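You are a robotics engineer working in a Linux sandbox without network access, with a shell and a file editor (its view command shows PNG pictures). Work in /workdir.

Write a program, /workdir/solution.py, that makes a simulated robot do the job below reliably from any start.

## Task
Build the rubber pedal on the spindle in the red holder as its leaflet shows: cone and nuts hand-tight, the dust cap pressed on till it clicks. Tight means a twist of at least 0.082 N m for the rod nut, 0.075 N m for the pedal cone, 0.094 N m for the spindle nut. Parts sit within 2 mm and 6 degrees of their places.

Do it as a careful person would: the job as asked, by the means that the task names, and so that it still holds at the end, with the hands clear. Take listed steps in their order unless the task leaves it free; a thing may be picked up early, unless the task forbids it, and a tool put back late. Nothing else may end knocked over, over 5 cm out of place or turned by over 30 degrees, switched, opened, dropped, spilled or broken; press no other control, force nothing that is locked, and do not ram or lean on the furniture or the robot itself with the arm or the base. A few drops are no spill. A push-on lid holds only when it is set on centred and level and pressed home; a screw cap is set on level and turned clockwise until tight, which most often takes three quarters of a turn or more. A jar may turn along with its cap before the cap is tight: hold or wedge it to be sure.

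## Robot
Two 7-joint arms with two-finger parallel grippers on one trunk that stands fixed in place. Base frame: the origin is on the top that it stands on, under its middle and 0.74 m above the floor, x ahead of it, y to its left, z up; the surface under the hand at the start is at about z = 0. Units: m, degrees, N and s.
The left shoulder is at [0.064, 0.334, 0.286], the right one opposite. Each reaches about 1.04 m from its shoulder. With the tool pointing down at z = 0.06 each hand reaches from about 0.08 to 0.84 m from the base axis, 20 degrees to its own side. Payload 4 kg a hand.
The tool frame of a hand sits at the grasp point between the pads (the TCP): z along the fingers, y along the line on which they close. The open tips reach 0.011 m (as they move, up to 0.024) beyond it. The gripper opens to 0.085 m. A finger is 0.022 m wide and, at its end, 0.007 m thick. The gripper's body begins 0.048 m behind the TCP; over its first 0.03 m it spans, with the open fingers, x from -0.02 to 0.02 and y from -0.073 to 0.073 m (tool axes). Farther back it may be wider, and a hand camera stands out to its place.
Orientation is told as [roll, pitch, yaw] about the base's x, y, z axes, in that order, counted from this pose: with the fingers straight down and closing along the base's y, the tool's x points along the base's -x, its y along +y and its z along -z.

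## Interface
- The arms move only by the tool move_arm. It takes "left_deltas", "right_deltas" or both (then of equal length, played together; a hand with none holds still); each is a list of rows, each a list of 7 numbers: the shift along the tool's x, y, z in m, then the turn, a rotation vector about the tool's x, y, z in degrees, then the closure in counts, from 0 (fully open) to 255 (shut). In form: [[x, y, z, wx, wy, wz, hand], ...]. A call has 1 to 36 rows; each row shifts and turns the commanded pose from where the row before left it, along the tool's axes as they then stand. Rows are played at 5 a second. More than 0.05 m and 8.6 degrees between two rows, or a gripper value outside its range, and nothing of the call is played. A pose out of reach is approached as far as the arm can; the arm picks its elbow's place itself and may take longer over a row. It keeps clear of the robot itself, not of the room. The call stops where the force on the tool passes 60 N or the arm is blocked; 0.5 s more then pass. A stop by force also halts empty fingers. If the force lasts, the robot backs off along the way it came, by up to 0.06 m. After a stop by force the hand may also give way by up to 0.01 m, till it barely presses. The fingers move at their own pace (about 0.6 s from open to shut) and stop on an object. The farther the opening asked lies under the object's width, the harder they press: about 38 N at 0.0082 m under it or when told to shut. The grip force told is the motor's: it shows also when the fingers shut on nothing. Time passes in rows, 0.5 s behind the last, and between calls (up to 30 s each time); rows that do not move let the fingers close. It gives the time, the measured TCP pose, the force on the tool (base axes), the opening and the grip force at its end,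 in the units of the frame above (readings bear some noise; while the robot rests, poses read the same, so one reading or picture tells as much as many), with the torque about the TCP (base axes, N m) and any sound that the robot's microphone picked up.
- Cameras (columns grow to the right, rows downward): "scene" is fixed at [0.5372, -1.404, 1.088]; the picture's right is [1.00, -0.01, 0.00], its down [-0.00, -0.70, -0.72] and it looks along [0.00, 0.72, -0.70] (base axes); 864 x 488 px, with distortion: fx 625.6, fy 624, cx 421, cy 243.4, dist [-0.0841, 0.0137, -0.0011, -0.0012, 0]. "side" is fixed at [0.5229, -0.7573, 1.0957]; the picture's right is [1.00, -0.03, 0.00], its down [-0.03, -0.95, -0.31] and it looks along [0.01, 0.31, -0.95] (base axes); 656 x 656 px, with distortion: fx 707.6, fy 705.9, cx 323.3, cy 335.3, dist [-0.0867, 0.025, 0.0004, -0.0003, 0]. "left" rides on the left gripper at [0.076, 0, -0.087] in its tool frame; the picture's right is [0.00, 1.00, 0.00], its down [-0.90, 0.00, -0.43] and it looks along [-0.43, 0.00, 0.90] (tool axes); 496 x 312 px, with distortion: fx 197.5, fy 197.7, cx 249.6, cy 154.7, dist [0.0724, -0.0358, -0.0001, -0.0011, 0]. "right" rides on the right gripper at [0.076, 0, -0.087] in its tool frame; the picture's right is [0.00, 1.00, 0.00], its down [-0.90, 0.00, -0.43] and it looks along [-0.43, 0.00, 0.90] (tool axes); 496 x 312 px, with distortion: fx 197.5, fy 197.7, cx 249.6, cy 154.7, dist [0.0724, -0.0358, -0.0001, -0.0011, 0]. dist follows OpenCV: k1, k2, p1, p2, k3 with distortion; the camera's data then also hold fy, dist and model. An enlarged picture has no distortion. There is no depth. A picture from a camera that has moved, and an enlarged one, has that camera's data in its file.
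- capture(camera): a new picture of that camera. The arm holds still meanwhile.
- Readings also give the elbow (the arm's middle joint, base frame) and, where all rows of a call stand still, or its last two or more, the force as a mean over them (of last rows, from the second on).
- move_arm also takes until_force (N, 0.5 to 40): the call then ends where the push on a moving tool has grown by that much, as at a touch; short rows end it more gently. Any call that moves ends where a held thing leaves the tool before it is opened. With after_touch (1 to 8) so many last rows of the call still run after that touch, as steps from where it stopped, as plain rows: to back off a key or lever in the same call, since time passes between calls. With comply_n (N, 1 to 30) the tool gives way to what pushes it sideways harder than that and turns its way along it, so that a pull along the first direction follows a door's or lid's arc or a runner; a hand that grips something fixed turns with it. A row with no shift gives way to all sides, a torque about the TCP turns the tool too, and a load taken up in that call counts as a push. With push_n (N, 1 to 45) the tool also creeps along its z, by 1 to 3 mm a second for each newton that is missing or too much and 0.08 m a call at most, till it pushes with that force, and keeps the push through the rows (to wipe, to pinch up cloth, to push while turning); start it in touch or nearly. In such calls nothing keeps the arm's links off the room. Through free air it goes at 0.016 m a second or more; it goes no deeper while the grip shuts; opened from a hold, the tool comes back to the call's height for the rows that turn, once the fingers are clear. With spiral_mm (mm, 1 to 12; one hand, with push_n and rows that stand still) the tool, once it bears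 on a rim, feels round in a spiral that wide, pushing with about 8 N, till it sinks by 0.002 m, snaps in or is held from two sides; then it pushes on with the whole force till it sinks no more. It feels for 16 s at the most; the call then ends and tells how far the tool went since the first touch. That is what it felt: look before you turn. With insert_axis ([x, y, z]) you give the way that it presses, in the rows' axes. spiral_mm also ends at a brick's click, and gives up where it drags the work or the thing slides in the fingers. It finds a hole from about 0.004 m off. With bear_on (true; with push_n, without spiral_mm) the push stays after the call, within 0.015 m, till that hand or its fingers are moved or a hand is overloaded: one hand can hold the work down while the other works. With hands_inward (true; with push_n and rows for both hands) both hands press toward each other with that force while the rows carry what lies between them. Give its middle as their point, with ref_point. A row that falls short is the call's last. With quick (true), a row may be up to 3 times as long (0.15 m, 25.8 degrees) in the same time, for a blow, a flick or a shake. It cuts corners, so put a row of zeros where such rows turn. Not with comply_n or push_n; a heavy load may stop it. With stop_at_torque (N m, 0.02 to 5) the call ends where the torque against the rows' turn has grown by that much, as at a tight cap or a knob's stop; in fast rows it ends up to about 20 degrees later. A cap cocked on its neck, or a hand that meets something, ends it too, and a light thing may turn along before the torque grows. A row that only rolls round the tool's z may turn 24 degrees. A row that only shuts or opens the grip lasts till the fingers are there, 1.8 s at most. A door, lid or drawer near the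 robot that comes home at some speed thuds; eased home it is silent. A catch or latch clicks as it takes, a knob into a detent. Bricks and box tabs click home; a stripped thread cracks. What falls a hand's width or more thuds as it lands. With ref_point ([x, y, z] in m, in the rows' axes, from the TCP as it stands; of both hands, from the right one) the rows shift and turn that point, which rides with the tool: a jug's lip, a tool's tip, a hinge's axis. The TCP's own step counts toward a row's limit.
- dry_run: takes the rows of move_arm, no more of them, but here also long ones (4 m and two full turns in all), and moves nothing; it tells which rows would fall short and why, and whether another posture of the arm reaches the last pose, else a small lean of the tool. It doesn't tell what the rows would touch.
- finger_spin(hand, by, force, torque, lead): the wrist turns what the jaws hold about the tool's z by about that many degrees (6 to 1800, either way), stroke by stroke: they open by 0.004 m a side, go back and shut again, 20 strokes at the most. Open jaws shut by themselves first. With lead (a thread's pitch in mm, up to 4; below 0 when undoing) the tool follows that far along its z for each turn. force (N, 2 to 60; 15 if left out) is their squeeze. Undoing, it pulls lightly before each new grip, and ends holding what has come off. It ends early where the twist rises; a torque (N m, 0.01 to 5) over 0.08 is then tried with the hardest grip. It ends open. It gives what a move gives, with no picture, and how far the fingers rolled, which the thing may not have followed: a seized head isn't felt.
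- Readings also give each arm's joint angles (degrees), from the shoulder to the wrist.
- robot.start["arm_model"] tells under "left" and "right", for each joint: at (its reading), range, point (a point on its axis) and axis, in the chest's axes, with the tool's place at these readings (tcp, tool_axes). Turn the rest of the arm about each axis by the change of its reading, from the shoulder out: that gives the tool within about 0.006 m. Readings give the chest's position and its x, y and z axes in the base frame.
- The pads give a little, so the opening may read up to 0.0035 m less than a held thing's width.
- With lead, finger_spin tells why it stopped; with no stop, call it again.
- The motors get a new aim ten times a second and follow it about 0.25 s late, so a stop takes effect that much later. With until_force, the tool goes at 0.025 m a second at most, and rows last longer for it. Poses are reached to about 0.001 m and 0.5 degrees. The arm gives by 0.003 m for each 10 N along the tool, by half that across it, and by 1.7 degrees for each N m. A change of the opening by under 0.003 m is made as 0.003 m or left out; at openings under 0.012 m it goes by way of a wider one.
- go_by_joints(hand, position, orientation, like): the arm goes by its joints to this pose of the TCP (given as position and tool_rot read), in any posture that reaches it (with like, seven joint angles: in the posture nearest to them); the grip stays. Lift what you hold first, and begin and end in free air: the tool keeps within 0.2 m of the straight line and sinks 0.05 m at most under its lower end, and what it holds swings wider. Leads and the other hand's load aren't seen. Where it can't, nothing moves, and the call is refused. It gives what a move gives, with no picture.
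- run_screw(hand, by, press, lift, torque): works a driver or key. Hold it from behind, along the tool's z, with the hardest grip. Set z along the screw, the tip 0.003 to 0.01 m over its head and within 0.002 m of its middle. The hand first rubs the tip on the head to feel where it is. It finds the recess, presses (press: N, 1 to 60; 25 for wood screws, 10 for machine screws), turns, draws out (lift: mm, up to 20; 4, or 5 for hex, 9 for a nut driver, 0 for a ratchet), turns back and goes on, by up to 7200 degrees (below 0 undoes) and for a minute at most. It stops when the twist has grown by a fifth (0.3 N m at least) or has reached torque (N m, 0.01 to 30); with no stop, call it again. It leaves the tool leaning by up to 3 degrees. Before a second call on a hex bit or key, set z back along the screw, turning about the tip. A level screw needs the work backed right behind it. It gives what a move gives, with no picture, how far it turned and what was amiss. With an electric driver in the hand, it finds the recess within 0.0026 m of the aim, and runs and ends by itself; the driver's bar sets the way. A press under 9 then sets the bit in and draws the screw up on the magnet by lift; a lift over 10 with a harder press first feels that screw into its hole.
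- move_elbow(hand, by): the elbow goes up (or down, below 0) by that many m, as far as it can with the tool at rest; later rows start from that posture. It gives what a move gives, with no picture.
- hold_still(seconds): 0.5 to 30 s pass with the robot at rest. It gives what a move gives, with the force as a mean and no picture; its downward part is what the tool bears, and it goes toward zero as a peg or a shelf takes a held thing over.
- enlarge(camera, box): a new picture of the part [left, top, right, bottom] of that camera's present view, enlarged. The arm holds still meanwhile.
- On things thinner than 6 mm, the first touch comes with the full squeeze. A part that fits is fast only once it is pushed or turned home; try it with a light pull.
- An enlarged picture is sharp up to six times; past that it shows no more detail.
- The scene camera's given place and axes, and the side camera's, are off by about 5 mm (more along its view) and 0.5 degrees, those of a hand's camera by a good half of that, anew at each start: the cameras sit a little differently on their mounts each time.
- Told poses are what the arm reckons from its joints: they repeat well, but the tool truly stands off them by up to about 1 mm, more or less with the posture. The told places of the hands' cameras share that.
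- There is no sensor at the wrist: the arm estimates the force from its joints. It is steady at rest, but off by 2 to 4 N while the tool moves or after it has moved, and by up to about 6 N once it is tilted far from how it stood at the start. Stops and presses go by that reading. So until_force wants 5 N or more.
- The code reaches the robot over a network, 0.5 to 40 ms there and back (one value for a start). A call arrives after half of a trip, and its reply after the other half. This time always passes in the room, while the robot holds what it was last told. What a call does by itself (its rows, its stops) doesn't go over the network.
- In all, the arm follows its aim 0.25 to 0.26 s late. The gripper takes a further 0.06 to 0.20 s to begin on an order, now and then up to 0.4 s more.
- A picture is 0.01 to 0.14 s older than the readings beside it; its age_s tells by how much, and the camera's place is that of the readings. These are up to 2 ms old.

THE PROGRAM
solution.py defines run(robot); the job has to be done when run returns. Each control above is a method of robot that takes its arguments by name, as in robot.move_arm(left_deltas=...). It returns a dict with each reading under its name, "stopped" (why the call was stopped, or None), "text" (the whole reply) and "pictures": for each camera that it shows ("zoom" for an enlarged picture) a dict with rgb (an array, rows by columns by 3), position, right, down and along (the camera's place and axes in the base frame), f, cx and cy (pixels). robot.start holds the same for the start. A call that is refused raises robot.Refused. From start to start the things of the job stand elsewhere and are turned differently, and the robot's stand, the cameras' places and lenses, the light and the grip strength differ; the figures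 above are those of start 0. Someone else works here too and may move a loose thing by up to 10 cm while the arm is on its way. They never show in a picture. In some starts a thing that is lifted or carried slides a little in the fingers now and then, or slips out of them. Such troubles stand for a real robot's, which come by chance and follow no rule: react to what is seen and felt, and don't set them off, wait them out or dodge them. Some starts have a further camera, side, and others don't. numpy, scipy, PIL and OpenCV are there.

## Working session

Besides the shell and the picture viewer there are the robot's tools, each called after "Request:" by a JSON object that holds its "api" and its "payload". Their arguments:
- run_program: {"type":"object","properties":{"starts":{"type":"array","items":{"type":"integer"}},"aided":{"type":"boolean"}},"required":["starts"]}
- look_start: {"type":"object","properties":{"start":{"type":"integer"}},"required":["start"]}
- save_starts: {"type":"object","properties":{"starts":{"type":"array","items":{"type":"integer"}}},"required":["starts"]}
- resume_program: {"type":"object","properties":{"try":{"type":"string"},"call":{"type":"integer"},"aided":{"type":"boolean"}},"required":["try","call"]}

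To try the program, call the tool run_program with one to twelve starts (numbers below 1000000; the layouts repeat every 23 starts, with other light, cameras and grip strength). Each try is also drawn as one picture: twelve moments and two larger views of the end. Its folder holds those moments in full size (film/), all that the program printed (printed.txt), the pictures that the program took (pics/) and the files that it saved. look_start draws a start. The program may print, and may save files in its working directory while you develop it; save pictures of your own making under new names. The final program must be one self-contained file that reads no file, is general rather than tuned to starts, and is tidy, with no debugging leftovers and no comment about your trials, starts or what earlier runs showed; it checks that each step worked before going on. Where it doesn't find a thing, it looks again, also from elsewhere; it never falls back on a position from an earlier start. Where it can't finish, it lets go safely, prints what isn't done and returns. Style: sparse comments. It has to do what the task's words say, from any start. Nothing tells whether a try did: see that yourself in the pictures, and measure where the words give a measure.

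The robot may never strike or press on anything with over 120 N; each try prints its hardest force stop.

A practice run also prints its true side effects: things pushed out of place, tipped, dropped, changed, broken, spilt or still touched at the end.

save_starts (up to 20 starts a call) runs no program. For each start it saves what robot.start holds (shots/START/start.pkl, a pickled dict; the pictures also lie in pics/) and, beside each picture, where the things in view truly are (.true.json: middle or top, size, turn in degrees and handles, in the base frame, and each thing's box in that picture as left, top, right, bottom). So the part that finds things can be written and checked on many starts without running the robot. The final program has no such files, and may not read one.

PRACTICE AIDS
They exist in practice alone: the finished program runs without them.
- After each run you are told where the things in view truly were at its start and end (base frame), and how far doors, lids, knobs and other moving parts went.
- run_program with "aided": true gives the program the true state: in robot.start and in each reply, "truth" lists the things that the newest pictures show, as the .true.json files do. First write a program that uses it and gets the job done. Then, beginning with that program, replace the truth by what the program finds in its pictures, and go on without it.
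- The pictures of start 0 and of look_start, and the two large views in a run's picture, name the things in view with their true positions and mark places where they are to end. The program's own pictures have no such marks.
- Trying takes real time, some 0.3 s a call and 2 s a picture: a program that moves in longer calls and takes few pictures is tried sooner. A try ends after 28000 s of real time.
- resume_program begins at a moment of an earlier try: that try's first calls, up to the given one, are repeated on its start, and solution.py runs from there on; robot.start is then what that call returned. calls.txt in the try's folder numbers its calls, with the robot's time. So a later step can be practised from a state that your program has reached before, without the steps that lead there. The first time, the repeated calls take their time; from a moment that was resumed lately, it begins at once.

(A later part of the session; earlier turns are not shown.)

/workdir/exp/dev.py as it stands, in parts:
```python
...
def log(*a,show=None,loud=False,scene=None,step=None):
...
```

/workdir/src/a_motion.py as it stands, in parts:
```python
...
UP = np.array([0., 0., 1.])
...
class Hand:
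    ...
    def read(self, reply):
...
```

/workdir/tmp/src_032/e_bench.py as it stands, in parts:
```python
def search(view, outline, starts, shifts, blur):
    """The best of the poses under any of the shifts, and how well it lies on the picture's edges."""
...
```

```bash
cd /workdir && grep "sight" runs/030_*/log.txt | awk '{print $(NF-1), $0}' | sort -n | head -20 | cut -c1-150
```

```text
0.00 runs/030_start15/log.txt:[2100] sight rod nut [444.85 132.91  -1.02] 105.85 0.41 0.00 #361
0.01 runs/030_start15/log.txt:[2076] sight rod nut [448.83 159.23  -1.02] 5.32 0.16 0.01 #357
0.05 runs/030_start15/log.txt:[1088] sight rod nut [ 749.23 -350.51   -1.02] -12.84 0.11 0.05 #216
0.07 runs/030_start15/log.txt:[1920] sight rod nut [ 755.63 -359.95   -1.02] 17.92 0.05 0.07 #335
0.09 runs/030_start15/log.txt:[1116] sight rod nut [ 775.45 -643.29   -1.02] 40.23 0.09 0.09 #220
0.09 runs/030_start15/log.txt:[1794] sight rod nut [ 766.86 -639.65   -1.02] 34.48 0.12 0.09 #317
0.09 runs/030_start15/log.txt:[960] sight rod nut [ 563.63 -481.39   -1.02] 0.08 0.07 0.09 #198
0.10 runs/030_start15/log.txt:[1775] sight rod nut [ 755.51 -360.4    -1.02] -36.54 0.07 0.10 #314
0.11 runs/030_start13/log.txt:[383] sight rod nut [ 515.08 -322.8    -0.53] 25.44 0.00 0.11 #112
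0.11 runs/030_start15/log.txt:[811] sight rod nut [445.21 143.37  -1.02] 24.94 0.16 0.11 #176
0.13 runs/030_start15/log.txt:[1944] sight rod nut [ 748.56 -388.27   -1.02] 28.82 0.02 0.13 #339
0.13 runs/030_start15/log.txt:[684] sight rod nut [ 737.46 -398.03   -1.02] 45.53 0.14 0.13 #158
0.14 runs/030_start10/log.txt:[705] sight rod nut [ 726.07 -340.55    0.18] 12.24 0.09 0.14 #173
0.15 runs/030_start10/log.txt:[729] sight rod nut [ 653.05 -247.74    0.18] 40.87 0.04 0.15 #177
0.15 runs/030_start15/log.txt:[1495] sight rod nut [ 674.8  -281.6    -1.02] 23.45 0.02 0.15 #274
0.15 runs/030_start17/log.txt:[269] sight reflector [ 777.04 -350.71    4.19] 143.08 0.61 0.15 #79
0.16 runs/030_start10/log.txt:[677] sight rod nut [ 700.23 -201.21    0.18] -18.02 0.00 0.16 #169
0.16 runs/030_start2/log.txt:[432] sight rod nut [ 759.85 -524.61   -0.46] 74.22 0.00 0.16 #122
0.17 runs/030_start15/log.txt:[1648] sight rod nut [ 692.72 -294.33   -1.02] -12.96 0.12 0.17 #296
0.17 runs/030_start17/log.txt:[304] sight reflector [ 817.78 -380.34    4.19] 145.23 0.53 0.17 #89
```

Request:
{"api": "run_program", "payload": {"starts": [0,1,2,3,4,7,8,9,12,13,16,17], "aided": true}}

```text
start 0: the program ran to its end; ended at 524 s after 421 calls; force stops 0; side effects: none; picture: runs/033_start0/film.png
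truly, at the start (base frame, m): dust seal middle [0.404, -0.333, 0.021], turned -36.0 degrees; pedal ball race middle [0.438, -0.358, 0.021], turned -36.0 degrees; inner plate middle [0.521, -0.26, 0.043], turned -55.0 degrees; pedal barrel middle [0.567, -0.233, 0.033], turned -3.0 degrees; tread block middle [0.587, -0.174, 0.033], turned 4.0 degrees; tread block middle [0.635, -0.262, 0.033], turned 73.0 degrees; pedal reflector middle [0.748, -0.331, 0.031], turned -46.0 degrees; pedal reflector middle [0.783, -0.366, 0.031], turned -46.0 degrees; outer plate middle [0.863, -0.455, 0.014], turned -45.0 degrees; race cup middle [0.703, -0.356, 0.005], turned -46.0 degrees; pedal ball race middle [0.472, -0.382, 0.021], turned -36.0 degrees; brass washer middle [0.506, -0.407, 0.02], turned -36.0 degrees; rod nut middle [0.488, -0.534, 0.004], turned 63.0 degrees; rod nut middle [0.842, -0.503, 0.004], turned 98.0 degrees; pedal cone middle [0.836, -0.632, 0.007], turned -120.0 degrees; spindle nut middle [0.74, -0.51, 0.004], turned -163.0 degrees
truly, at the end (base frame, m): dust seal middle [0.658, -0.389, 0.032], turned -171.0 degrees; pedal ball race middle [0.658, -0.389, 0.036], turned 55.0 degrees; inner plate middle [0.657, -0.389, 0.077], turned -45.0 degrees; pedal barrel middle [0.658, -0.389, 0.074], turned -34.0 degrees; tread block middle [0.564, -0.115, 0.013], turned -93.0 degrees; tread block middle [0.635, -0.262, 0.033], turned 73.0 degrees; pedal reflector middle [0.748, -0.331, 0.031], turned -46.0 degrees; pedal reflector middle [0.783, -0.366, 0.031], turned -46.0 degrees; outer plate middle [0.863, -0.455, 0.014], turned -45.0 degrees; race cup middle [0.703, -0.356, 0.005], turned -46.0 degrees; pedal ball race middle [0.472, -0.382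, 0.021], turned -36.0 degrees; brass washer middle [0.506, -0.407, 0.02], turned -36.0 degrees; rod nut middle [0.488, -0.534, 0.004], turned 63.0 degrees; rod nut middle [0.842, -0.503, 0.004], turned 98.0 degrees; pedal cone middle [0.836, -0.632, 0.007], turned -120.0 degrees; spindle nut middle [0.74, -0.51, 0.004], turned -163.0 degrees
TROUBLE 4 there is no room to set the tread block down
TROUBLE 4 the tread block cannot be set on as it is held
TROUBLE 4 the tread block cannot be set on as it is held
TROUBLE 4 the tread block cannot be set on as it is held
TROUBLE 4 the tread block cannot be set on as it is held
GAVE UP 4 the tread block cannot be set on as it is held

start 1: the program ran to its end; ended at 1314 s after 1782 calls; force stops 0; side effects: none; picture: runs/033_start1/film.png
truly, at the start (base frame, m): dust seal middle [0.433, -0.249, 0.021], turned -61.0 degrees; pedal ball race middle [0.453, -0.285, 0.021], turned -61.0 degrees; inner plate middle [0.554, -0.396, 0.043], turned -134.0 degrees; pedal barrel middle [0.52, -0.225, 0.033], turned 160.0 degrees; tread block middle [0.476, -0.123, 0.033], turned -42.0 degrees; tread block middle [0.525, -0.008, 0.033], turned -139.0 degrees; pedal reflector middle [0.784, -0.333, 0.031], turned -35.0 degrees; pedal reflector middle [0.825, -0.361, 0.031], turned -35.0 degrees; outer plate middle [0.921, -0.482, 0.014], turned -54.0 degrees; race cup middle [0.669, -0.439, 0.005], turned 24.0 degrees; pedal ball race middle [0.473, -0.322, 0.021], turned -61.0 degrees; brass washer middle [0.493, -0.359, 0.02], turned -61.0 degrees; rod nut middle [0.733, -0.394, 0.004], turned -49.0 degrees; rod nut middle [0.592, -0.214, 0.004], turned -95.0 degrees; pedal cone middle [0.656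, -0.193, 0.007], turned -68.0 degrees; spindle nut middle [0.709, -0.67, 0.004], turned -121.0 degrees
truly, at the end (base frame, m): dust seal middle [0.658, -0.319, 0.032], turned -48.0 degrees; pedal ball race middle [0.657, -0.318, 0.036], turned -18.0 degrees; inner plate middle [0.658, -0.318, 0.077], turned -45.0 degrees; pedal barrel middle [0.658, -0.318, 0.074], turned -126.0 degrees; tread block middle [0.679, -0.339, 0.074], turned -47.0 degrees; tread block middle [0.637, -0.297, 0.074], turned 136.0 degrees; pedal reflector middle [0.684, -0.344, 0.081], turned -47.0 degrees; pedal reflector middle [0.632, -0.292, 0.081], turned -44.0 degrees; outer plate middle [0.658, -0.317, 0.109], turned -45.0 degrees; race cup middle [0.669, -0.439, 0.005], turned 24.0 degrees; pedal ball race middle [0.473, -0.322, 0.021], turned -61.0 degrees; brass washer middle [0.493, -0.359, 0.02], turned -61.0 degrees; rod nut middle [0.733, -0.394, 0.004], turned -49.0 degrees; rod nut middle [0.607, -0.316, 0.012], turned -108.0 degrees; pedal cone middle [0.656, -0.193, 0.007], turned -68.0 degrees; spindle nut middle [0.709, -0.67, 0.004], turned -121.0 degrees
TROUBLE 4 a move was stopped: stopped in row 13 (right hand): the held thing left the tool; the commanded pose is now th
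TROUBLE 9 the rod nut was not found again
TROUBLE 9 not found: rod nut
TROUBLE 9 a place cannot be looked at
TROUBLE 9 a place cannot be looked at
TROUBLE 9 a place cannot be looked at
GAVE UP 9 a place cannot be looked at

start 2: the program ran to its end; ended at 800 s after 678 calls; force stops 0; side effects: none; picture: runs/033_start2/film.png
truly, at the start (base frame, m): dust seal middle [0.411, -0.263, 0.021], turned -50.0 degrees; pedal ball race middle [0.438, -0.295, 0.021], turned -50.0 degrees; inner plate middle [0.712, -0.455, 0.043], turned 42.0 degrees; pedal barrel middle [0.59, -0.508, 0.033], turned -18.0 degrees; tread block middle [0.533, -0.418, 0.033], turned 98.0 degrees; tread block middle [0.604, -0.115, 0.033], turned 137.0 degrees; pedal reflector middle [0.77, -0.33, 0.031], turned -72.0 degrees; pedal reflector middle [0.785, -0.377, 0.031], turned -72.0 degrees; outer plate middle [0.918, -0.447, 0.014], turned -59.0 degrees; race cup middle [1.012, -0.367, 0.005], turned 37.0 degrees; pedal ball race middle [0.465, -0.327, 0.021], turned -50.0 degrees; brass washer middle [0.492, -0.36, 0.02], turned -50.0 degrees; rod nut middle [0.629, -0.411, 0.004], turned 131.0 degrees; rod nut middle [0.759, -0.531, 0.004], turned 128.0 degrees; pedal cone middle [0.55, -0.179, 0.007], turned 74.0 degrees; spindle nut middle [0.606, -0.549, 0.004], turned -180.0 degrees
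truly, at the end (base frame, m): dust seal middle [0.658, -0.318, 0.032], turned -18.0 degrees; pedal ball race middle [0.658, -0.318, 0.036], turned -87.0 degrees; inner plate middle [0.657, -0.318, 0.077], turned 135.0 degrees; pedal barrel middle [0.657, -0.318, 0.074], turned -180.0 degrees; tread block middle [0.679, -0.339, 0.074], turned -45.0 degrees; tread block middle [0.651, -0.175, 0.013], turned 156.0 degrees; pedal reflector middle [0.77, -0.33, 0.031], turned -72.0 degrees; pedal reflector middle [0.785, -0.377, 0.031], turned -72.0 degrees; outer plate middle [0.918, -0.447, 0.014], turned -59.0 degrees; race cup middle [1.012, -0.367, 0.005], turned 37.0 degrees; pedal ball race middle [0.465, -0.327, 0.021], turned -50.0 degrees; brass washer middle [0.492, -0.36, 0.02], turned -50.0 degrees; rod nut middle [0.629, -0.411, 0.004], turned 131.0 degrees; rod nut middle [0.759, -0.531, 0.004], turned 128.0 degrees; pedal cone middle [0.55, -0.179, 0.007], turned 74.0 degrees; spindle nut middle [0.595, -0.546, 0.004], turned 167.0 degrees
TROUBLE 3 a move was stopped: stopped in row 7 (right hand): the held thing left the tool; the commanded pose is now the
TROUBLE 5 there is no room to set the tread block down
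TROUBLE 5 the tread block cannot be set on as it is held
TROUBLE 5 the tread block cannot be set on as it is held
TROUBLE 5 the tread block cannot be set on as it is held
TROUBLE 5 the tread block cannot be set on as it is held
GAVE UP 5 the tread block cannot be set on as it is held

start 3: the program ran to its end; ended at 1335 s after 941 calls; force stops 0; side effects: none; picture: runs/033_start3/film.png
truly, at the start (base frame, m): dust seal middle [0.362, -0.256, 0.021], turned -45.0 degrees; pedal ball race middle [0.392, -0.286, 0.021], turned -45.0 degrees; inner plate middle [0.58, -0.245, 0.043], turned -150.0 degrees; pedal barrel middle [0.725, -0.394, 0.033], turned 149.0 degrees; tread block middle [0.575, -0.353, 0.033], turned -53.0 degrees; tread block middle [0.373, -0.174, 0.033], turned 59.0 degrees; pedal reflector middle [0.782, -0.331, 0.031], turned -45.0 degrees; pedal reflector middle [0.817, -0.367, 0.031], turned -45.0 degrees; outer plate middle [0.906, -0.485, 0.014], turned -39.0 degrees; race cup middle [0.524, -0.457, 0.005], turned -112.0 degrees; pedal ball race middle [0.421, -0.315, 0.021], turned -45.0 degrees; brass washer middle [0.451, -0.345, 0.02], turned -45.0 degrees; rod nut middle [0.482, -0.177, 0.004], turned 124.0 degrees; rod nut middle [0.609, -0.136, 0.004], turned 168.0 degrees; pedal cone middle [0.633, -0.538, 0.007], turned -125.0 degrees; spindle nut middle [0.655, -0.205, 0.004], turned 11.0 degrees
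truly, at the end (base frame, m): dust seal middle [0.657, -0.318, 0.032], turned -17.0 degrees; pedal ball race middle [0.657, -0.318, 0.036], turned 56.0 degrees; inner plate middle [0.658, -0.318, 0.077], turned -45.0 degrees; pedal barrel middle [0.658, -0.318, 0.074], turned -159.0 degrees; tread block middle [0.637, -0.298, 0.074], turned 135.0 degrees; tread block middle [0.679, -0.339, 0.074], turned -43.0 degrees; pedal reflector middle [0.632, -0.293, 0.081], turned -45.0 degrees; pedal reflector middle [0.684, -0.345, 0.081], turned -43.0 degrees; outer plate middle [0.658, -0.318, 0.109], turned -45.0 degrees; race cup middle [0.524, -0.457, 0.005], turned -112.0 degrees; pedal ball race middle [0.422, -0.315, 0.021], turned -45.0 degrees; brass washer middle [0.451, -0.345, 0.02], turned -45.0 degrees; rod nut middle [0.679, -0.339, 0.114], turned 51.0 degrees; rod nut middle [0.594, -0.288, 0.004], turned 75.0 degrees; pedal cone middle [0.633, -0.538, 0.007], turned -125.0 degrees; spindle nut middle [0.655, -0.205, 0.004], turned 11.0 degrees
TROUBLE 10 there is no free way for the hand
TROUBLE 10 there is no free way for the hand
TROUBLE 10 there is no free way for the hand
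TROUBLE 10 there is no free way for the hand
TROUBLE 10 there is no free way for the hand
GAVE UP 10 there is no free way for the hand

start 4: the program ran to its end; ended at 1602 s after 824 calls; force stops 0; side effects: none; picture: runs/033_start4/film.png
truly, at the start (base frame, m): dust seal middle [0.358, -0.239, 0.021], turned -40.0 degrees; pedal ball race middle [0.39, -0.266, 0.021], turned -40.0 degrees; inner plate middle [0.524, -0.125, 0.043], turned 109.0 degrees; pedal barrel middle [0.599, -0.241, 0.033], turned 49.0 degrees; tread block middle [0.503, -0.274, 0.033], turned -18.0 degrees; tread block middle [0.568, -0.344, 0.033], turned 163.0 degrees; pedal reflector middle [0.72, -0.266, 0.031], turned -49.0 degrees; pedal reflector middle [0.753, -0.304, 0.031], turned -49.0 degrees; outer plate middle [0.842, -0.567, 0.014], turned -10.0 degrees; race cup middle [0.692, -0.563, 0.005], turned -165.0 degrees; pedal ball race middle [0.422, -0.293, 0.021], turned -40.0 degrees; brass washer middle [0.454, -0.32, 0.02], turned -40.0 degrees; rod nut middle [0.515, -0.226, 0.004], turned 110.0 degrees; rod nut middle [0.998, -0.404, 0.004], turned -169.0 degrees; pedal cone middle [0.815, -0.365, 0.007], turned -169.0 degrees; spindle nut middle [0.551, -0.474, 0.004], turned -132.0 degrees
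truly, at the end (base frame, m): dust seal middle [0.658, -0.318, 0.032], turned -14.0 degrees; pedal ball race middle [0.658, -0.318, 0.036], turned 59.0 degrees; inner plate middle [0.657, -0.318, 0.077], turned 134.0 degrees; pedal barrel middle [0.657, -0.318, 0.074], turned 32.0 degrees; tread block middle [0.678, -0.34, 0.074], turned -47.0 degrees; tread block middle [0.637, -0.297, 0.074], turned 133.0 degrees; pedal reflector middle [0.683, -0.346, 0.081], turned -47.0 degrees; pedal reflector middle [0.632, -0.292, 0.081], turned -48.0 degrees; outer plate middle [0.657, -0.318, 0.109], turned -47.0 degrees; race cup middle [0.657, -0.318, 0.112], turned 132.0 degrees; pedal ball race middle [0.657, -0.319, 0.114], turned -121.0 degrees; brass washer middle [0.441, -0.299, 0.011], turned -46.0 degrees; rod nut middle [0.677, -0.339, 0.114], turned 58.0 degrees; rod nut middle [0.637, -0.297, 0.114], turned 132.0 degrees; pedal cone middle [0.657, -0.318, 0.123], turned 108.0 degrees; spindle nut middle [0.551, -0.474, 0.004], turned -132.0 degrees
TROUBLE 14 the brass washer has been moved
TROUBLE 14 the brass washer has been moved
TROUBLE 14 the brass washer has been moved
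TROUBLE 14 the brass washer has been moved
TROUBLE 14 the brass washer has been moved
GAVE UP 14 the brass washer has been moved

start 7: the program ran to its end; ended at 1569 s after 2082 calls; force stops 0; side effects: none; picture: runs/033_start7/film.png
truly, at the start (base frame, m): dust seal middle [0.352, -0.278, 0.021], turned -49.0 degrees; pedal ball race middle [0.38, -0.31, 0.021], turned -49.0 degrees; inner plate middle [0.498, -0.422, 0.043], turned -161.0 degrees; pedal barrel middle [0.483, -0.203, 0.033], turned -26.0 degrees; tread block middle [0.521, -0.117, 0.033], turned 94.0 degrees; tread block middle [0.731, -0.227, 0.033], turned -138.0 degrees; pedal reflector middle [0.746, -0.458, 0.031], turned -10.0 degrees; pedal reflector middle [0.796, -0.467, 0.031], turned -10.0 degrees; outer plate middle [0.951, -0.418, 0.014], turned -54.0 degrees; race cup middle [0.923, -0.514, 0.005], turned -97.0 degrees; pedal ball race middle [0.407, -0.342, 0.021], turned -49.0 degrees; brass washer middle [0.435, -0.374, 0.02], turned -49.0 degrees; rod nut middle [0.788, -0.283, 0.004], turned 113.0 degrees; rod nut middle [0.571, -0.497, 0.004], turned 163.0 degrees; pedal cone middle [0.661, -0.22, 0.007], turned -94.0 degrees; spindle nut middle [0.63, -0.521, 0.004], turned -55.0 degrees
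truly, at the end (base frame, m): dust seal middle [0.658, -0.318, 0.032], turned -3.0 degrees; pedal ball race middle [0.657, -0.318, 0.036], turned -168.0 degrees; inner plate middle [0.658, -0.318, 0.077], turned -44.0 degrees; pedal barrel middle [0.657, -0.318, 0.074], turned -53.0 degrees; tread block middle [0.679, -0.339, 0.074], turned -45.0 degrees; tread block middle [0.637, -0.297, 0.074], turned 135.0 degrees; pedal reflector middle [0.685, -0.344, 0.081], turned -44.0 degrees; pedal reflector middle [0.631, -0.291, 0.081], turned -45.0 degrees; outer plate middle [0.772, -0.277, 0.006], turned -49.0 degrees; race cup middle [0.923, -0.514, 0.005], turned -97.0 degrees; pedal ball race middle [0.407, -0.342, 0.021], turned -49.0 degrees; brass washer middle [0.435, -0.374, 0.02], turned -49.0 degrees; rod nut middle [0.796, -0.277, 0.004], turned 114.0 degrees; rod nut middle [0.571, -0.497, 0.004], turned 163.0 degrees; pedal cone middle [0.661, -0.22, 0.007], turned -94.0 degrees; spindle nut middle [0.63, -0.521, 0.004], turned -55.0 degrees
TROUBLE 4 a move was stopped: stopped in row 11 (right hand): the held thing left the tool; the commanded pose is now th
TROUBLE 8 a pose is out of reach
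TROUBLE 8 a pose is out of reach
TROUBLE 8 not found: outer plate
TROUBLE 8 a pose is out of reach
TROUBLE 8 not found: outer plate
GAVE UP 8 not found: outer plate

start 8: the program ran to its end; ended at 507 s after 385 calls; force stops 0; side effects: none; picture: runs/033_start8/film.png
truly, at the start (base frame, m): dust seal middle [0.48, -0.28, 0.021], turned -79.0 degrees; pedal ball race middle [0.488, -0.321, 0.021], turned -79.0 degrees; inner plate middle [0.702, -0.321, 0.043], turned 106.0 degrees; pedal barrel middle [0.463, -0.203, 0.033], turned 85.0 degrees; tread block middle [0.568, -0.071, 0.033], turned -179.0 degrees; tread block middle [0.295, -0.329, 0.033], turned 98.0 degrees; pedal reflector middle [0.783, -0.402, 0.031], turned -66.0 degrees; pedal reflector middle [0.804, -0.447, 0.031], turned -66.0 degrees; outer plate middle [0.886, -0.508, 0.014], turned -18.0 degrees; race cup middle [0.65, -0.525, 0.005], turned -27.0 degrees; pedal ball race middle [0.496, -0.362, 0.021], turned -79.0 degrees; brass washer middle [0.504, -0.404, 0.02], turned -79.0 degrees; rod nut middle [0.564, -0.576, 0.004], turned -114.0 degrees; rod nut middle [0.948, -0.593, 0.004], turned -63.0 degrees; pedal cone middle [0.67, -0.685, 0.007], turned 36.0 degrees; spindle nut middle [0.721, -0.549, 0.004], turned 23.0 degrees
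truly, at the end (base frame, m): dust seal middle [0.658, -0.389, 0.032], turned -66.0 degrees; pedal ball race middle [0.657, -0.389, 0.036], turned -133.0 degrees; inner plate middle [0.658, -0.389, 0.077], turned 135.0 degrees; pedal barrel middle [0.658, -0.388, 0.074], turned 54.0 degrees; tread block middle [0.568, -0.071, 0.033], turned -179.0 degrees; tread block middle [0.424, -0.325, 0.013], turned -55.0 degrees; pedal reflector middle [0.783, -0.402, 0.031], turned -66.0 degrees; pedal reflector middle [0.804, -0.447, 0.031], turned -66.0 degrees; outer plate middle [0.886, -0.508, 0.014], turned -18.0 degrees; race cup middle [0.65, -0.525, 0.005], turned -27.0 degrees; pedal ball race middle [0.492, -0.342, 0.012], turned 115.0 degrees; brass washer middle [0.504, -0.404, 0.02], turned -77.0 degrees; rod nut middle [0.564, -0.576, 0.004], turned -114.0 degrees; rod nut middle [0.948, -0.593, 0.004], turned -63.0 degrees; pedal cone middle [0.67, -0.685, 0.007], turned 36.0 degrees; spindle nut middle [0.721, -0.549, 0.004], turned 23.0 degrees
TROUBLE 4 there is no room to set the tread block down
TROUBLE 4 the tread block cannot be set on as it is held
TROUBLE 4 the tread block cannot be set on as it is held
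TROUBLE 4 the tread block cannot be set on as it is held
TROUBLE 4 the tread block cannot be set on as it is held
GAVE UP 4 the tread block cannot be set on as it is held

start 9: the program ran to its end; ended at 1061 s after 1232 calls; force stops 0; side effects: pedal block0 on the floor; picture: runs/033_start9/film.png
truly, at the start (base frame, m): dust seal middle [0.336, -0.25, 0.021], turned -46.0 degrees; pedal ball race middle [0.365, -0.28, 0.021], turned -46.0 degrees; inner plate middle [0.554, -0.339, 0.043], turned -36.0 degrees; pedal barrel middle [0.509, -0.172, 0.033], turned -10.0 degrees; tread block middle [0.501, -0.1, 0.033], turned 154.0 degrees; tread block middle [0.497, -0.258, 0.033], turned 119.0 degrees; pedal reflector middle [0.754, -0.372, 0.031], turned -68.0 degrees; pedal reflector middle [0.773, -0.419, 0.031], turned -68.0 degrees; outer plate middle [0.889, -0.46, 0.014], turned -45.0 degrees; race cup middle [0.64, -0.446, 0.005], turned 68.0 degrees; pedal ball race middle [0.394, -0.31, 0.021], turned -46.0 degrees; brass washer middle [0.423, -0.34, 0.02], turned -46.0 degrees; rod nut middle [0.579, -0.105, 0.004], turned -173.0 degrees; rod nut middle [0.968, -0.435, 0.004], turned 128.0 degrees; pedal cone middle [0.702, -0.481, 0.007], turned -130.0 degrees; spindle nut middle [0.766, -0.653, 0.004], turned 26.0 degrees
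truly, at the end (base frame, m): dust seal middle [0.657, -0.318, 0.032], turned 149.0 degrees; pedal ball race middle [0.658, -0.318, 0.036], turned -124.0 degrees; inner plate middle [0.658, -0.318, 0.077], turned -46.0 degrees; pedal barrel middle [0.658, -0.318, 0.074], turned -175.0 degrees; tread block middle [0.655, -0.222, -0.727], turned 53.0 degrees; tread block middle [0.679, -0.34, 0.074], turned -45.0 degrees; pedal reflector middle [0.754, -0.372, 0.031], turned -68.0 degrees; pedal reflector middle [0.773, -0.419, 0.031], turned -68.0 degrees; outer plate middle [0.889, -0.46, 0.014], turned -45.0 degrees; race cup middle [0.64, -0.446, 0.005], turned 68.0 degrees; pedal ball race middle [0.394, -0.31, 0.021], turned -46.0 degrees; brass washer middle [0.423, -0.34, 0.02], turned -46.0 degrees; rod nut middle [0.579, -0.105, 0.004], turned -173.0 degrees; rod nut middle [0.968, -0.435, 0.004], turned 128.0 degrees; pedal cone middle [0.702, -0.481, 0.007], turned -130.0 degrees; spindle nut middle [0.766, -0.653, 0.004], turned 26.0 degrees
TROUBLE 5 not found: tread block
TROUBLE 5 a pose is out of reach
TROUBLE 5 not found: tread block
TROUBLE 5 not found: tread block
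TROUBLE 5 not found: tread block
GAVE UP 5 not found: tread block

start 12: the program ran to its end; ended at 821 s after 728 calls; force stops 0; side effects: none; picture: runs/033_start12/film.png
truly, at the start (base frame, m): dust seal middle [0.435, -0.324, 0.021], turned -45.0 degrees; pedal ball race middle [0.465, -0.353, 0.021], turned -45.0 degrees; inner plate middle [0.547, -0.155, 0.043], turned -81.0 degrees; pedal barrel middle [0.395, -0.241, 0.033], turned -61.0 degrees; tread block middle [0.469, -0.208, 0.033], turned 76.0 degrees; tread block middle [0.687, -0.172, 0.033], turned 151.0 degrees; pedal reflector middle [0.812, -0.326, 0.031], turned -39.0 degrees; pedal reflector middle [0.851, -0.358, 0.031], turned -39.0 degrees; outer plate middle [0.72, -0.456, 0.014], turned -53.0 degrees; race cup middle [0.613, -0.423, 0.005], turned -171.0 degrees; pedal ball race middle [0.495, -0.383, 0.021], turned -45.0 degrees; brass washer middle [0.525, -0.412, 0.02], turned -45.0 degrees; rod nut middle [0.729, -0.542, 0.004], turned 15.0 degrees; rod nut middle [0.774, -0.396, 0.004], turned -12.0 degrees; pedal cone middle [0.59, -0.26, 0.007], turned -171.0 degrees; spindle nut middle [0.598, -0.466, 0.004], turned 48.0 degrees
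truly, at the end (base frame, m): dust seal middle [0.658, -0.318, 0.032], turned -14.0 degrees; pedal ball race middle [0.658, -0.318, 0.036], turned -31.0 degrees; inner plate middle [0.658, -0.318, 0.077], turned -46.0 degrees; pedal barrel middle [0.657, -0.319, 0.074], turned -77.0 degrees; tread block middle [0.678, -0.34, 0.074], turned -46.0 degrees; tread block middle [0.637, -0.298, 0.074], turned 134.0 degrees; pedal reflector middle [0.683, -0.346, 0.081], turned 134.0 degrees; pedal reflector middle [0.632, -0.292, 0.081], turned -46.0 degrees; outer plate middle [0.567, -0.338, 0.002], turned -39.0 degrees; race cup middle [0.613, -0.423, 0.005], turned -171.0 degrees; pedal ball race middle [0.499, -0.38, 0.021], turned -45.0 degrees; brass washer middle [0.536, -0.409, 0.019], turned -53.0 degrees; rod nut middle [0.729, -0.542, 0.004], turned 15.0 degrees; rod nut middle [0.774, -0.396, 0.004], turned -12.0 degrees; pedal cone middle [0.557, -0.017, 0.009], turned 125.0 degrees; spindle nut middle [0.598, -0.466, 0.004], turned 48.0 degrees
TROUBLE 8 the outer plate was not gripped
TROUBLE 8 the outer plate was not gripped
TROUBLE 8 the outer plate was not gripped
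TROUBLE 8 the outer plate cannot be reached
TROUBLE 8 the outer plate cannot be reached
GAVE UP 8 the outer plate cannot be reached

start 13: the program ran to its end; ended at 2243 s after 1796 calls; force stops 0; side effects: none; picture: runs/033_start13/film.png
truly, at the start (base frame, m): dust seal middle [0.321, -0.236, 0.021], turned -37.0 degrees; pedal ball race middle [0.354, -0.261, 0.021], turned -37.0 degrees; inner plate middle [0.472, -0.112, 0.043], turned 135.0 degrees; pedal barrel middle [0.494, -0.265, 0.033], turned -16.0 degrees; tread block middle [0.553, -0.522, 0.033], turned -7.0 degrees; tread block middle [0.579, -0.362, 0.033], turned -127.0 degrees; pedal reflector middle [0.734, -0.387, 0.031], turned -66.0 degrees; pedal reflector middle [0.755, -0.433, 0.031], turned -66.0 degrees; outer plate middle [0.828, -0.492, 0.014], turned -34.0 degrees; race cup middle [0.883, -0.443, 0.005], turned 50.0 degrees; pedal ball race middle [0.388, -0.287, 0.021], turned -37.0 degrees; brass washer middle [0.421, -0.313, 0.02], turned -37.0 degrees; rod nut middle [0.524, -0.317, 0.004], turned -35.0 degrees; rod nut middle [0.615, -0.576, 0.004], turned -166.0 degrees; pedal cone middle [0.808, -0.368, 0.007], turned 45.0 degrees; spindle nut middle [0.566, -0.479, 0.004], turned -133.0 degrees
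truly, at the end (base frame, m): dust seal middle [0.658, -0.318, 0.032], turned 157.0 degrees; pedal ball race middle [0.658, -0.318, 0.036], turned -129.0 degrees; inner plate middle [0.658, -0.318, 0.077], turned 136.0 degrees; pedal barrel middle [0.657, -0.318, 0.074], turned -30.0 degrees; tread block middle [0.636, -0.297, 0.074], turned 135.0 degrees; tread block middle [0.679, -0.338, 0.074], turned -45.0 degrees; pedal reflector middle [0.684, -0.343, 0.081], turned -45.0 degrees; pedal reflector middle [0.631, -0.293, 0.081], turned -45.0 degrees; outer plate middle [0.657, -0.318, 0.109], turned -44.0 degrees; race cup middle [0.657, -0.318, 0.114], turned 47.0 degrees; pedal ball race middle [0.657, -0.317, 0.116], turned 38.0 degrees; brass washer middle [0.421, -0.313, 0.02], turned -37.0 degrees; rod nut middle [0.678, -0.338, 0.114], turned -108.0 degrees; rod nut middle [0.637, -0.298, 0.114], turned -171.0 degrees; pedal cone middle [0.731, -0.338, 0.009], turned 49.0 degrees; spindle nut middle [0.566, -0.479, 0.004], turned -133.0 degrees
TROUBLE 13 the cone was not found again
TROUBLE 13 not found: cone
TROUBLE 13 a pose is out of reach
TROUBLE 13 not found: cone
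TROUBLE 13 a pose is out of reach
GAVE UP 13 a pose is out of reach

start 16: the program ran to its end; ended at 820 s after 1471 calls; force stops 0; side effects: none; picture: runs/033_start16/film.png
truly, at the start (base frame, m): dust seal middle [0.324, -0.244, 0.021], turned -40.0 degrees; pedal ball race middle [0.356, -0.271, 0.021], turned -40.0 degrees; inner plate middle [0.564, -0.238, 0.043], turned 174.0 degrees; pedal barrel middle [0.673, -0.199, 0.033], turned 39.0 degrees; tread block middle [0.448, -0.194, 0.033], turned 83.0 degrees; tread block middle [0.608, -0.415, 0.033], turned 141.0 degrees; pedal reflector middle [0.776, -0.303, 0.031], turned -42.0 degrees; pedal reflector middle [0.814, -0.336, 0.031], turned -42.0 degrees; outer plate middle [0.811, -0.482, 0.014], turned -65.0 degrees; race cup middle [0.678, -0.536, 0.005], turned 144.0 degrees; pedal ball race middle [0.388, -0.298, 0.021], turned -40.0 degrees; brass washer middle [0.421, -0.325, 0.02], turned -40.0 degrees; rod nut middle [0.522, -0.453, 0.004], turned -20.0 degrees; rod nut middle [0.7, -0.588, 0.004], turned 2.0 degrees; pedal cone middle [0.741, -0.425, 0.007], turned -46.0 degrees; spindle nut middle [0.475, -0.424, 0.004], turned 37.0 degrees
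truly, at the end (base frame, m): dust seal middle [0.658, -0.318, 0.032], turned 124.0 degrees; pedal ball race middle [0.363, -0.27, 0.02], turned -62.0 degrees; inner plate middle [0.564, -0.238, 0.043], turned 174.0 degrees; pedal barrel middle [0.673, -0.199, 0.033], turned 39.0 degrees; tread block middle [0.448, -0.194, 0.033], turned 83.0 degrees; tread block middle [0.608, -0.415, 0.033], turned 141.0 degrees; pedal reflector middle [0.776, -0.303, 0.031], turned -42.0 degrees; pedal reflector middle [0.814, -0.336, 0.031], turned -42.0 degrees; outer plate middle [0.811, -0.482, 0.014], turned -65.0 degrees; race cup middle [0.678, -0.536, 0.005], turned 144.0 degrees; pedal ball race middle [0.388, -0.298, 0.021], turned -40.0 degrees; brass washer middle [0.421, -0.325, 0.02], turned -40.0 degrees; rod nut middle [0.522, -0.453, 0.004], turned -20.0 degrees; rod nut middle [0.7, -0.588, 0.004], turned 2.0 degrees; pedal cone middle [0.741, -0.425, 0.007], turned -46.0 degrees; spindle nut middle [0.475, -0.424, 0.004], turned 37.0 degrees
TROUBLE 1 a pose is out of reach
TROUBLE 1 not found: ball race
TROUBLE 1 not found: ball race
TROUBLE 1 not found: ball race
TROUBLE 1 a pose is out of reach
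GAVE UP 1 a pose is out of reach

start 17: the program ran to its end; ended at 942 s after 1717 calls; force stops 0; side effects: pedal cage0 on the floor; picture: runs/033_start17/film.png
truly, at the start (base frame, m): dust seal middle [0.371, -0.277, 0.021], turned -47.0 degrees; pedal ball race middle [0.4, -0.308, 0.021], turned -47.0 degrees; inner plate middle [0.545, -0.416, 0.043], turned -174.0 degrees; pedal barrel middle [0.568, -0.148, 0.033], turned 96.0 degrees; tread block middle [0.501, -0.22, 0.033], turned -151.0 degrees; tread block middle [0.47, -0.159, 0.033], turned 104.0 degrees; pedal reflector middle [0.778, -0.35, 0.031], turned -36.0 degrees; pedal reflector middle [0.819, -0.38, 0.031], turned -36.0 degrees; outer plate middle [0.805, -0.475, 0.014], turned -31.0 degrees; race cup middle [0.699, -0.451, 0.005], turned 125.0 degrees; pedal ball race middle [0.428, -0.339, 0.021], turned -47.0 degrees; brass washer middle [0.457, -0.37, 0.02], turned -47.0 degrees; rod nut middle [0.832, -0.58, 0.004], turned 62.0 degrees; rod nut middle [0.617, -0.547, 0.004], turned -119.0 degrees; pedal cone middle [0.941, -0.426, 0.007], turned -99.0 degrees; spindle nut middle [0.69, -0.62, 0.004], turned -165.0 degrees
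truly, at the end (base frame, m): dust seal middle [0.658, -0.319, 0.032], turned -176.0 degrees; pedal ball race middle [0.439, -0.253, -0.738], turned -43.0 degrees; inner plate middle [0.545, -0.416, 0.043], turned -174.0 degrees; pedal barrel middle [0.568, -0.148, 0.033], turned 96.0 degrees; tread block middle [0.501, -0.22, 0.033], turned -151.0 degrees; tread block middle [0.47, -0.159, 0.033], turned 104.0 degrees; pedal reflector middle [0.778, -0.35, 0.031], turned -36.0 degrees; pedal reflector middle [0.819, -0.38, 0.031], turned -36.0 degrees; outer plate middle [0.805, -0.475, 0.014], turned -31.0 degrees; race cup middle [0.699, -0.451, 0.005], turned 125.0 degrees; pedal ball race middle [0.428, -0.339, 0.021], turned -47.0 degrees; brass washer middle [0.457, -0.37, 0.02], turned -47.0 degrees; rod nut middle [0.832, -0.58, 0.004], turned 62.0 degrees; rod nut middle [0.617, -0.547, 0.004], turned -119.0 degrees; pedal cone middle [0.941, -0.426, 0.007], turned -99.0 degrees; spindle nut middle [0.69, -0.62, 0.004], turned -165.0 degrees
TROUBLE 1 the ball race was not found again
TROUBLE 1 not found: ball race
TROUBLE 1 not found: ball race
TROUBLE 1 a pose is out of reach
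TROUBLE 1 a pose is out of reach
GAVE UP 1 a pose is out of reach
```

```bash
cd /workdir; cat > tmp/t58.py <<'EOF'
import re,glob,sys
for d in sorted(glob.glob(f'runs/{sys.argv[1]}_*'),key=lambda d:int(d.split('start')[1])):
    L=open(d+'/log.txt').read().splitlines(); print(d)
    for i,l in enumerate(L):
        if re.search(r'\] DROP |STOPPED.*held thing left',l):
            c=int(l[1:l.index(']')]); W=[]; j=i+1
            while j<len(L) and j<i+12:
                if 'WORLD' in L[j]: W.append(re.sub(r'\[[^]]*\] holder','',L[j].split('WORLD ')[1]))
                elif W: break
                j+=1
            end=next((m for m in L[i:] if 'GAVE UP' in m or 'SAVED' in m),'')
            print('   ',re.sub(r'\s+',' ',l[:75]),'->',re.sub(r'\s+',' ',' | '.join(W)),'=>','FAIL' if 'GAVE' in end else f"ok {int(end[1:end.index(']')])-c}")
EOF
python3 tmp/t58.py 033
```

```text
runs/033_start0
    [158] DROP inner plate [-151.04 -19.21 107.19] travel 1 ->  => ok 60
    [230] DROP barrel [-175.69 46.04 103.85] travel 1 -> pedal barrel [-155.7 99. 9.1] yaw -117.00 tilt 90 => ok 77
    [319] DROP tread block [-173.94 84.28 111.85] travel 1 -> tread block [-246.4 141.1 13.1] yaw -3.00 tilt 90 => FAIL
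runs/033_start1
    [157] DROP inner plate [ -0.74 -76.95 119.55] travel 1 -> inner plate [ -2.2 -83.2 43. ] yaw -53.00 tilt 0 => ok 60
    [232] DROP barrel [ -1.13 -0.74 167.09] travel 1 -> pedal barrel [-10.7 -52.1 14. ] yaw 132.00 tilt 100 => ok 66
    [312] STOPPED move_arm stopped in row 13 (right hand): the held thing left  -> tread block [-181.1 6.6 33. ] yaw -43.00 tilt 0 => ok 56
    [521] DROP rod nut [ -4.5 -17.37 164.91] travel 1 -> rod nut [-37.6 -35.1 12. ] yaw -108.00 tilt 0 => FAIL
runs/033_start2
    [94] DROP dust seal [-77.54 -35.63 123.25] travel 1 -> dust seal [-111.5 -58.2 2.2] yaw -28.00 tilt 0 => ok 62
    [169] DROP ball race [-114.17 -83.82 122.12] travel 1 -> pedal ball race [-145.5 -93.4 2.2] yaw -67.00 tilt 180 => ok 61
    [276] DROP barrel [ 85.6 -182.7 102.7] travel 1 -> pedal barrel [ 145. -158.5 9.2] yaw 67.00 tilt 90 => ok 114
    [337] STOPPED move_arm stopped in row 7 (right hand): the held thing left t -> pedal barrel [ 142. -217.9 8.2] yaw 159.00 tilt 90 | spindle nut [ 115.9 -205.8 4.2] yaw 167.00 tilt 0 => ok 53
    [403] DROP tread block [ -18.62 -160.33 98.99] travel 1 ->  => ok 61
    [476] DROP tread block [-180.85 106.49 103.32] travel 1 -> tread block [-133. 123.6 13.2] yaw 155.00 tilt 90 => FAIL
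runs/033_start3
    [125] DROP ball race [-196.15 -158.61 109.64] travel 1 ->  => ok 58
    [224] DROP barrel [-56.08 -48.81 162.8 ] travel 1 -> pedal barrel [-111.9 -87.2 9. ] yaw 2.00 tilt 90 => ok 61
    [331] STOPPED move_arm stopped in row 5 (right hand): the held thing left t ->  => ok 58
    [331] DROP tread block [-33.75 -83.28 101.44] travel 1 ->  => ok 58
    [405] DROP reflector [ 35.48 0.83 147.71] travel 1 -> pedal reflector [ 26.3 -1.5 132. ] yaw -44.00 tilt 11 => ok 198
    [693] DROP reflector [-65.67 -89.03 104.65] travel 1 -> pedal reflector [-20. -73.9 2. ] yaw 50.00 tilt 90 => ok 68
    [862] DROP rod nut [-28.22 -0.61 129.54] travel 1 -> rod nut [-67. -24.7 4. ] yaw 75.00 tilt 0 => FAIL
runs/033_start4
    [489] DROP race cup [-40.75 -54.69 142.16] travel 1 -> race cup [ -6.3 -73.4 5.3] yaw -153.00 tilt 0 => ok 56
    [558] DROP ball race [-49.58 -57.46 153.27] travel 1 -> pedal ball race [ 19.9 -96.7 2.3] yaw -68.00 tilt 0 => ok 57
    [627] DROP cone [141.58 74.77 143.96] travel 1 -> pedal cone [116.4 76.7 7.3] yaw -82.00 tilt 180 => ok 110
    [748] DROP brass washer [-131.24 -134.07 113.08] travel 1 -> brass washer [-166.7 -139.5 11.3] yaw -46.00 tilt 0 => FAIL
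runs/033_start7
    [236] STOPPED move_arm stopped in row 11 (right hand): the held thing left  -> tread block [-219.1 38.8 33.4] yaw 77.00 tilt 0 => ok 58
    [415] DROP outer plate [ -6.94 53.59 172.91] travel 1 -> outer plate [ 51.8 110. 6.4] yaw -49.00 tilt 161 | rod nut [ 68.8 126.9 4.4] yaw 114.00 tilt 0 => FAIL
runs/033_start8
    [125] DROP ball race [-136.18 -63.7 115.96] travel 1 ->  => ok 58
    [224] DROP barrel [-64.39 -39.93 114.66] travel 1 -> pedal barrel [-131.7 -135.6 17. ] yaw -17.00 tilt 105 | pedal ball race [-150.1 -84.7 12. ] yaw 115.00 tilt 180 => ok 79
    [316] DROP tread block [-136.41 -84.88 138.48] travel 1 -> tread block [-210.9 -121.5 13. ] yaw -13.00 tilt 90 => FAIL
runs/033_start9
    [126] DROP ball race [-160.09 -110.37 124.4 ] travel 1 -> pedal ball race [-178.8 -127.1 2.1] yaw -87.00 tilt 0 => ok 59
    [226] DROP barrel [-191.28 -8.28 105.69] travel 1 -> pedal barrel [-204.1 -49.3 9.1] yaw -40.00 tilt 90 => ok 59
    [330] DROP tread block [-26.78 0.42 146.7 ] travel 1 -> tread block [ -70.3 65.7 -726.9] yaw 53.00 tilt 90 => FAIL
runs/033_start12
    [270] DROP reflector [ 0.62 17.14 165.83] travel 1 -> pedal reflector [40.1 82.8 1.9] yaw 123.00 tilt 90 => ok 134
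    [452] DROP outer plate [-61.66 -26.95 141.75] travel 1 -> outer plate [ -44.8 -127.8 7.9] yaw -55.00 tilt 21 | brass washer [ -25.1 -156.1 18.9] yaw -54.00 tilt 67 | pedal cone [-283. 141.7 9.9] yaw 125.00 tilt 90 => FAIL
runs/033_start13
    [498] DROP race cup [224.4 53.3 163.78] travel 1 -> race cup [229.7 62.8 5.1] yaw 54.00 tilt 0 => ok 55
    [566] DROP ball race [-119.69 -95.94 133.87] travel 1 -> pedal ball race [-140.8 -95.7 2.1] yaw 40.00 tilt 180 => ok 57
    [636] DROP cone [101.7 41.43 164.74] travel 1 -> pedal cone [66.3 36.6 9.1] yaw 50.00 tilt 23 => FAIL
runs/033_start16
    [93] DROP dust seal [-160.17 -86.68 117.51] travel 1 -> dust seal [-182.1 -104.8 2.6] yaw -107.00 tilt 0 => ok 59
    [165] DROP ball race [-214.61 -157.28 111.37] travel 1 -> pedal ball race [-241.9 -175.1 20.6] yaw -62.00 tilt 56 => FAIL
runs/033_start17
    [93] DROP dust seal [-229.51 -173.36 106.72] travel 1 -> dust seal [-237.7 -118.8 2.9] yaw -45.00 tilt 180 => ok 62
    [171] DROP ball race [ -0.16 -0.39 146.9 ] travel 1 -> pedal ball race [-200.2 -108.1 -737.1] yaw -43.00 tilt 0 => FAIL
```

```bash
cd /workdir && for r in 033_start4 033_start17 033_start13 033_start2; do echo $r; grep -E "sight|DROP |WORLD" runs/$r/log.txt | grep -E "cone|seal|race" | cut -c1-130 | head -24; done; cat vw.py
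```

```text
033_start4
[81] sight dust seal [ 357.75 -239.94   18.54] -45.38 1.00 0.89 #25
[107]   WORLD dust seal [ 657. -318.   32.] holder [-0.8  0.1 32.3] yaw -10.00 tilt 0
[109] sight ball race [ 389.96 -266.63   18.61] 44.48 0.70 0.45 #34
[138]   WORLD pedal ball race [ 657. -318.   36.] holder [-0.8  0.1 36.3] yaw 65.00 tilt 0
[480] sight race cup [ 691.8  -564.22   -0.27] 44.48 0.99 0.65 #131
[489] DROP race cup [-40.75 -54.69 142.16] travel 1
[492]   WORLD race cup [ 601. -366.    5.] holder [ -6.3 -73.4   5.3] yaw -153.00 tilt 0
[519] sight race cup [ 600.94 -366.87   -0.2 ] 0.49 0.95 0.63 #138
[545]   WORLD race cup [ 657. -318.  112.] holder [ -0.8   0.1 112.3] yaw -154.00 tilt 0
[547] sight ball race [ 422.12 -293.78   18.67] 14.58 0.61 0.34 #147
[558] DROP ball race [-49.58 -57.46 153.27] travel 1
[561]   WORLD pedal ball race [ 603. -401.    2.] holder [ 19.9 -96.7   2.3] yaw -68.00 tilt 0
[588] sight ball race [ 602.73 -401.24   -0.38] 0.91 0.61 0.52 #154
[615]   WORLD pedal ball race [ 657. -318.  114.] holder [ -0.8   0.1 114.3] yaw -53.00 tilt 0
[617] sight cone [ 814.66 -365.64   -0.33] 44.60 0.68 0.89 #163
[627] DROP cone [141.58  74.77 143.96] travel 1
[630]   WORLD pedal cone [ 794. -347.    7.] holder [116.4  76.7   7.3] yaw -82.00 tilt 180
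[657] sight cone [ 793.78 -347.27   -0.36] -2.73 0.68 0.94 #170
[737]   WORLD pedal cone [ 657. -318.  123.] holder [ -0.8   0.1 123.3] yaw 108.00 tilt 179
033_start17
[81] sight dust seal [ 370.47 -277.49   18.13] 14.51 0.99 0.95 #25
[93] DROP dust seal [-229.51 -173.36  106.72] travel 1
[96]   WORLD dust seal [ 405. -234.    2.] holder [-237.7 -118.8    2.9] yaw -45.00 tilt 180
[123] sight dust seal [ 404.31 -234.8    -0.84] 10.20 1.00 0.91 #32
[155]   WORLD dust seal [ 658. -319.   32.] holder [ 1.   0.6 32.9] yaw -176.00 tilt 180
[157] sight ball race [ 398.41 -308.48   18.13] 14.51 0.59 0.44 #41
[171] DROP ball race [ -0.16  -0.39 146.9 ] travel 1
[174]   WORLD pedal ball race [ 439. -253. -738.] holder [-200.2 -108.1 -737.1] yaw -43.00 tilt 0
[257] sight ball race [ 369.71 -277.92   18.14] 14.70 0.13 0.71 #61
[333] sight ball race [ 399.27 -308.3    18.14] 10.77 0.24 0.60 #72
[459] sight ball race [ 770.73 -336.83   18.14] 44.59 0.09 0.64 #90
[586] sight ball race [ 397.83 -309.44   -0.86] 14.61 0.30 0.76 #108
[661] sight ball race [ 397.59 -309.49   -0.86] 3.61 0.26 0.68 #119
[792] sight ball race [ 478.98 -368.76   18.14] -30.30 0.14 0.55 #137
[868] sight ball race [ 398.57 -308.95   -0.86] -4.35 0.26 0.71 #148
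[1126] sight ball race [ 398.67 -308.56   18.14] 4.89 0.20 0.65 #183
[1383] sight ball race [ 372.34 -256.12   18.14] 14.74 0.07 0.90 #218
[1665] sight ball race [ 370.71 -277.55   18.14] 14.65 0.22 0.66 #255
033_start13
[81] sight dust seal [ 320.42 -235.71   18.71] -45.04 0.89 0.95 #25
[110]   WORLD dust seal [ 658. -318.   32.] holder [ 0.6  0.5 32.1] yaw 158.00 tilt 0
[112] sight ball race [ 353.61 -261.55   18.91] -45.04 0.71 0.35 #34
[144]   WORLD pedal ball race [ 657. -318.   36.] holder [-0.1 -0.2 36.1] yaw -127.00 tilt 0
[488] sight race cup [ 882.66 -442.98   -0.01] -30.28 1.00 0.68 #131
[498] DROP race cup [224.4   53.3  163.78] travel 1
[501]   WORLD race cup [ 864. -436.    5.] holder [229.7  62.8   5.1] yaw 54.00 tilt 0
[528] sight race cup [ 863.09 -435.8    -0.13] -7.69 1.00 0.67 #138
[553]   WORLD race cup [ 657. -318.  114.] holder [ -0.1  -0.2 114.1] yaw 47.00 tilt 8
[555] sight ball race [ 386.93 -287.43   18.86] 44.77 0.63 0.35 #147
[566] DROP ball race [-119.69  -95.94  133.87] travel 1
[569]   WORLD pedal ball race [ 490. -286.    2.] holder [-140.8  -95.7    2.1] yaw 40.00 tilt 180
[596] sight ball race [ 489.54 -285.56   -0.18] 3.92 0.74 0.54 #154
[623]   WORLD pedal ball race [ 657. -317.  116.] holder [ -0.8   0.5 116.1] yaw 38.00 tilt 172
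[625] sight cone [ 807.53 -367.69   -0.19] -30.28 1.00 0.94 #163
[636] DROP cone [101.7   41.43 164.74] travel 1
[639]   WORLD pedal cone [ 730. -339.    9.] holder [66.3 36.6  9.1] yaw 50.00 tilt 23
[666] sight cone [ 732.01 -340.74   -0.13] -2.57 0.47 0.95 #170
[674] sight cone [ 763.2  -308.5    -0.13] -2.57 0.00 0.10 #171
[700] sight cone [ 733.11 -339.39   -0.13] 1.91 0.42 0.95 #175
[708] sight cone [ 763.6  -309.3    -0.13] 1.91 0.00 0.10 #176
[733] sight cone [ 732.44 -339.14   -0.14] 2.09 0.33 0.96 #180
[808] sight cone [ 733.06 -339.13   -0.14] 44.92 0.46 0.96 #191
[816] sight cone [ 779.1  -301.4    -0.14] 44.92 0.00 0.13 #192
033_start2
[83] sight dust seal [ 411.58 -262.76   18.71] 45.12 0.99 0.91 #25
[94] DROP dust seal [-77.54 -35.63 123.25] travel 1
[97]   WORLD dust seal [ 538. -281.    2.] holder [-111.5  -58.2    2.2] yaw -28.00 tilt 0
[124] sight dust seal [ 537.97 -281.25   -0.22] 5.11 1.00 0.95 #32
[156]   WORLD dust seal [ 658. -318.   32.] holder [-0.3  0.3 32.2] yaw -19.00 tilt 0
[158] sight ball race [ 438.07 -295.2    18.79] 0.28 0.62 0.37 #41
[169] DROP ball race [-114.17  -83.82  122.12] travel 1
[172]   WORLD pedal ball race [ 489. -282.    2.] holder [-145.5  -93.4    2.2] yaw -67.00 tilt 180
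[199] sight ball race [ 488.67 -281.78   -0.19] 4.49 0.67 0.51 #48
[230]   WORLD pedal ball race [ 657. -318.   36.] holder [-1.  -0.4 36.2] yaw -87.00 tilt 180
import pickle,sys,cv2,numpy as np,glob
def load(run):
    V=pickle.load(open((glob.glob(f'/workdir/runs/{run}/views.pkl') or glob.glob(f'/workdir/runs/{run}*/views.pkl'))[0],'rb'))
    for v in V:
        if 'jpg' in v: v['rgb']=cv2.imdecode(v['jpg'],1)
    return V
def sheet(ims,cols,out='/workdir/tmp/m1.png',scale=1.0,labels=None):
    ims=[cv2.resize(i,None,fx=scale,fy=scale,interpolation=cv2.INTER_AREA if scale<1 else cv2.INTER_CUBIC) for i in ims]
    h=max(i.shape[0] for i in ims); w=max(i.shape[1] for i in ims)
    M=np.zeros(((len(ims)+cols-1)//cols*h,cols*w,3),np.uint8)
    for k,i in enumerate(ims):
        i=np.ascontiguousarray(i if i.ndim==3 else np.dstack([i]*3))
        if labels: cv2.putText(i,str(labels[k]),(3,13),0,0.45,(255,255,0),1,cv2.LINE_AA)
        M[(k//cols)*h:(k//cols)*h+i.shape[0],(k%cols)*w:(k%cols)*w+i.shape[1]]=i
    cv2.imwrite(out,M[...,::-1])
def drawn(v,gamma=0.8):
    im=np.ascontiguousarray(((v['rgb']/255.)**gamma*255).astype(np.uint8))
    for u in v.get('model',[]):
        if np.abs(u).max()<2000: cv2.circle(im,(int(u[0]*16),int(u[1]*16)),10,(0,255,255),-1,cv2.LINE_AA,4)
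    return im
if __name__=='__main__':
    V=load(sys.argv[1])
    if len(sys.argv)==2: print([(i,v['label']) for i,v in enumerate(V)])
    else:
        idx=[i for i in eval(sys.argv[2]) if i<len(V)]; sheet([drawn(V[i]) for i in idx],int(sys.argv[3]),scale=float(sys.argv[4]) if len(sys.argv)>4 else 1,labels=[f"{i} {V[i]['label']}" for i in idx],out=sys.argv[5] if len(sys.argv)>5 else '/workdir/tmp/m1.png')
```

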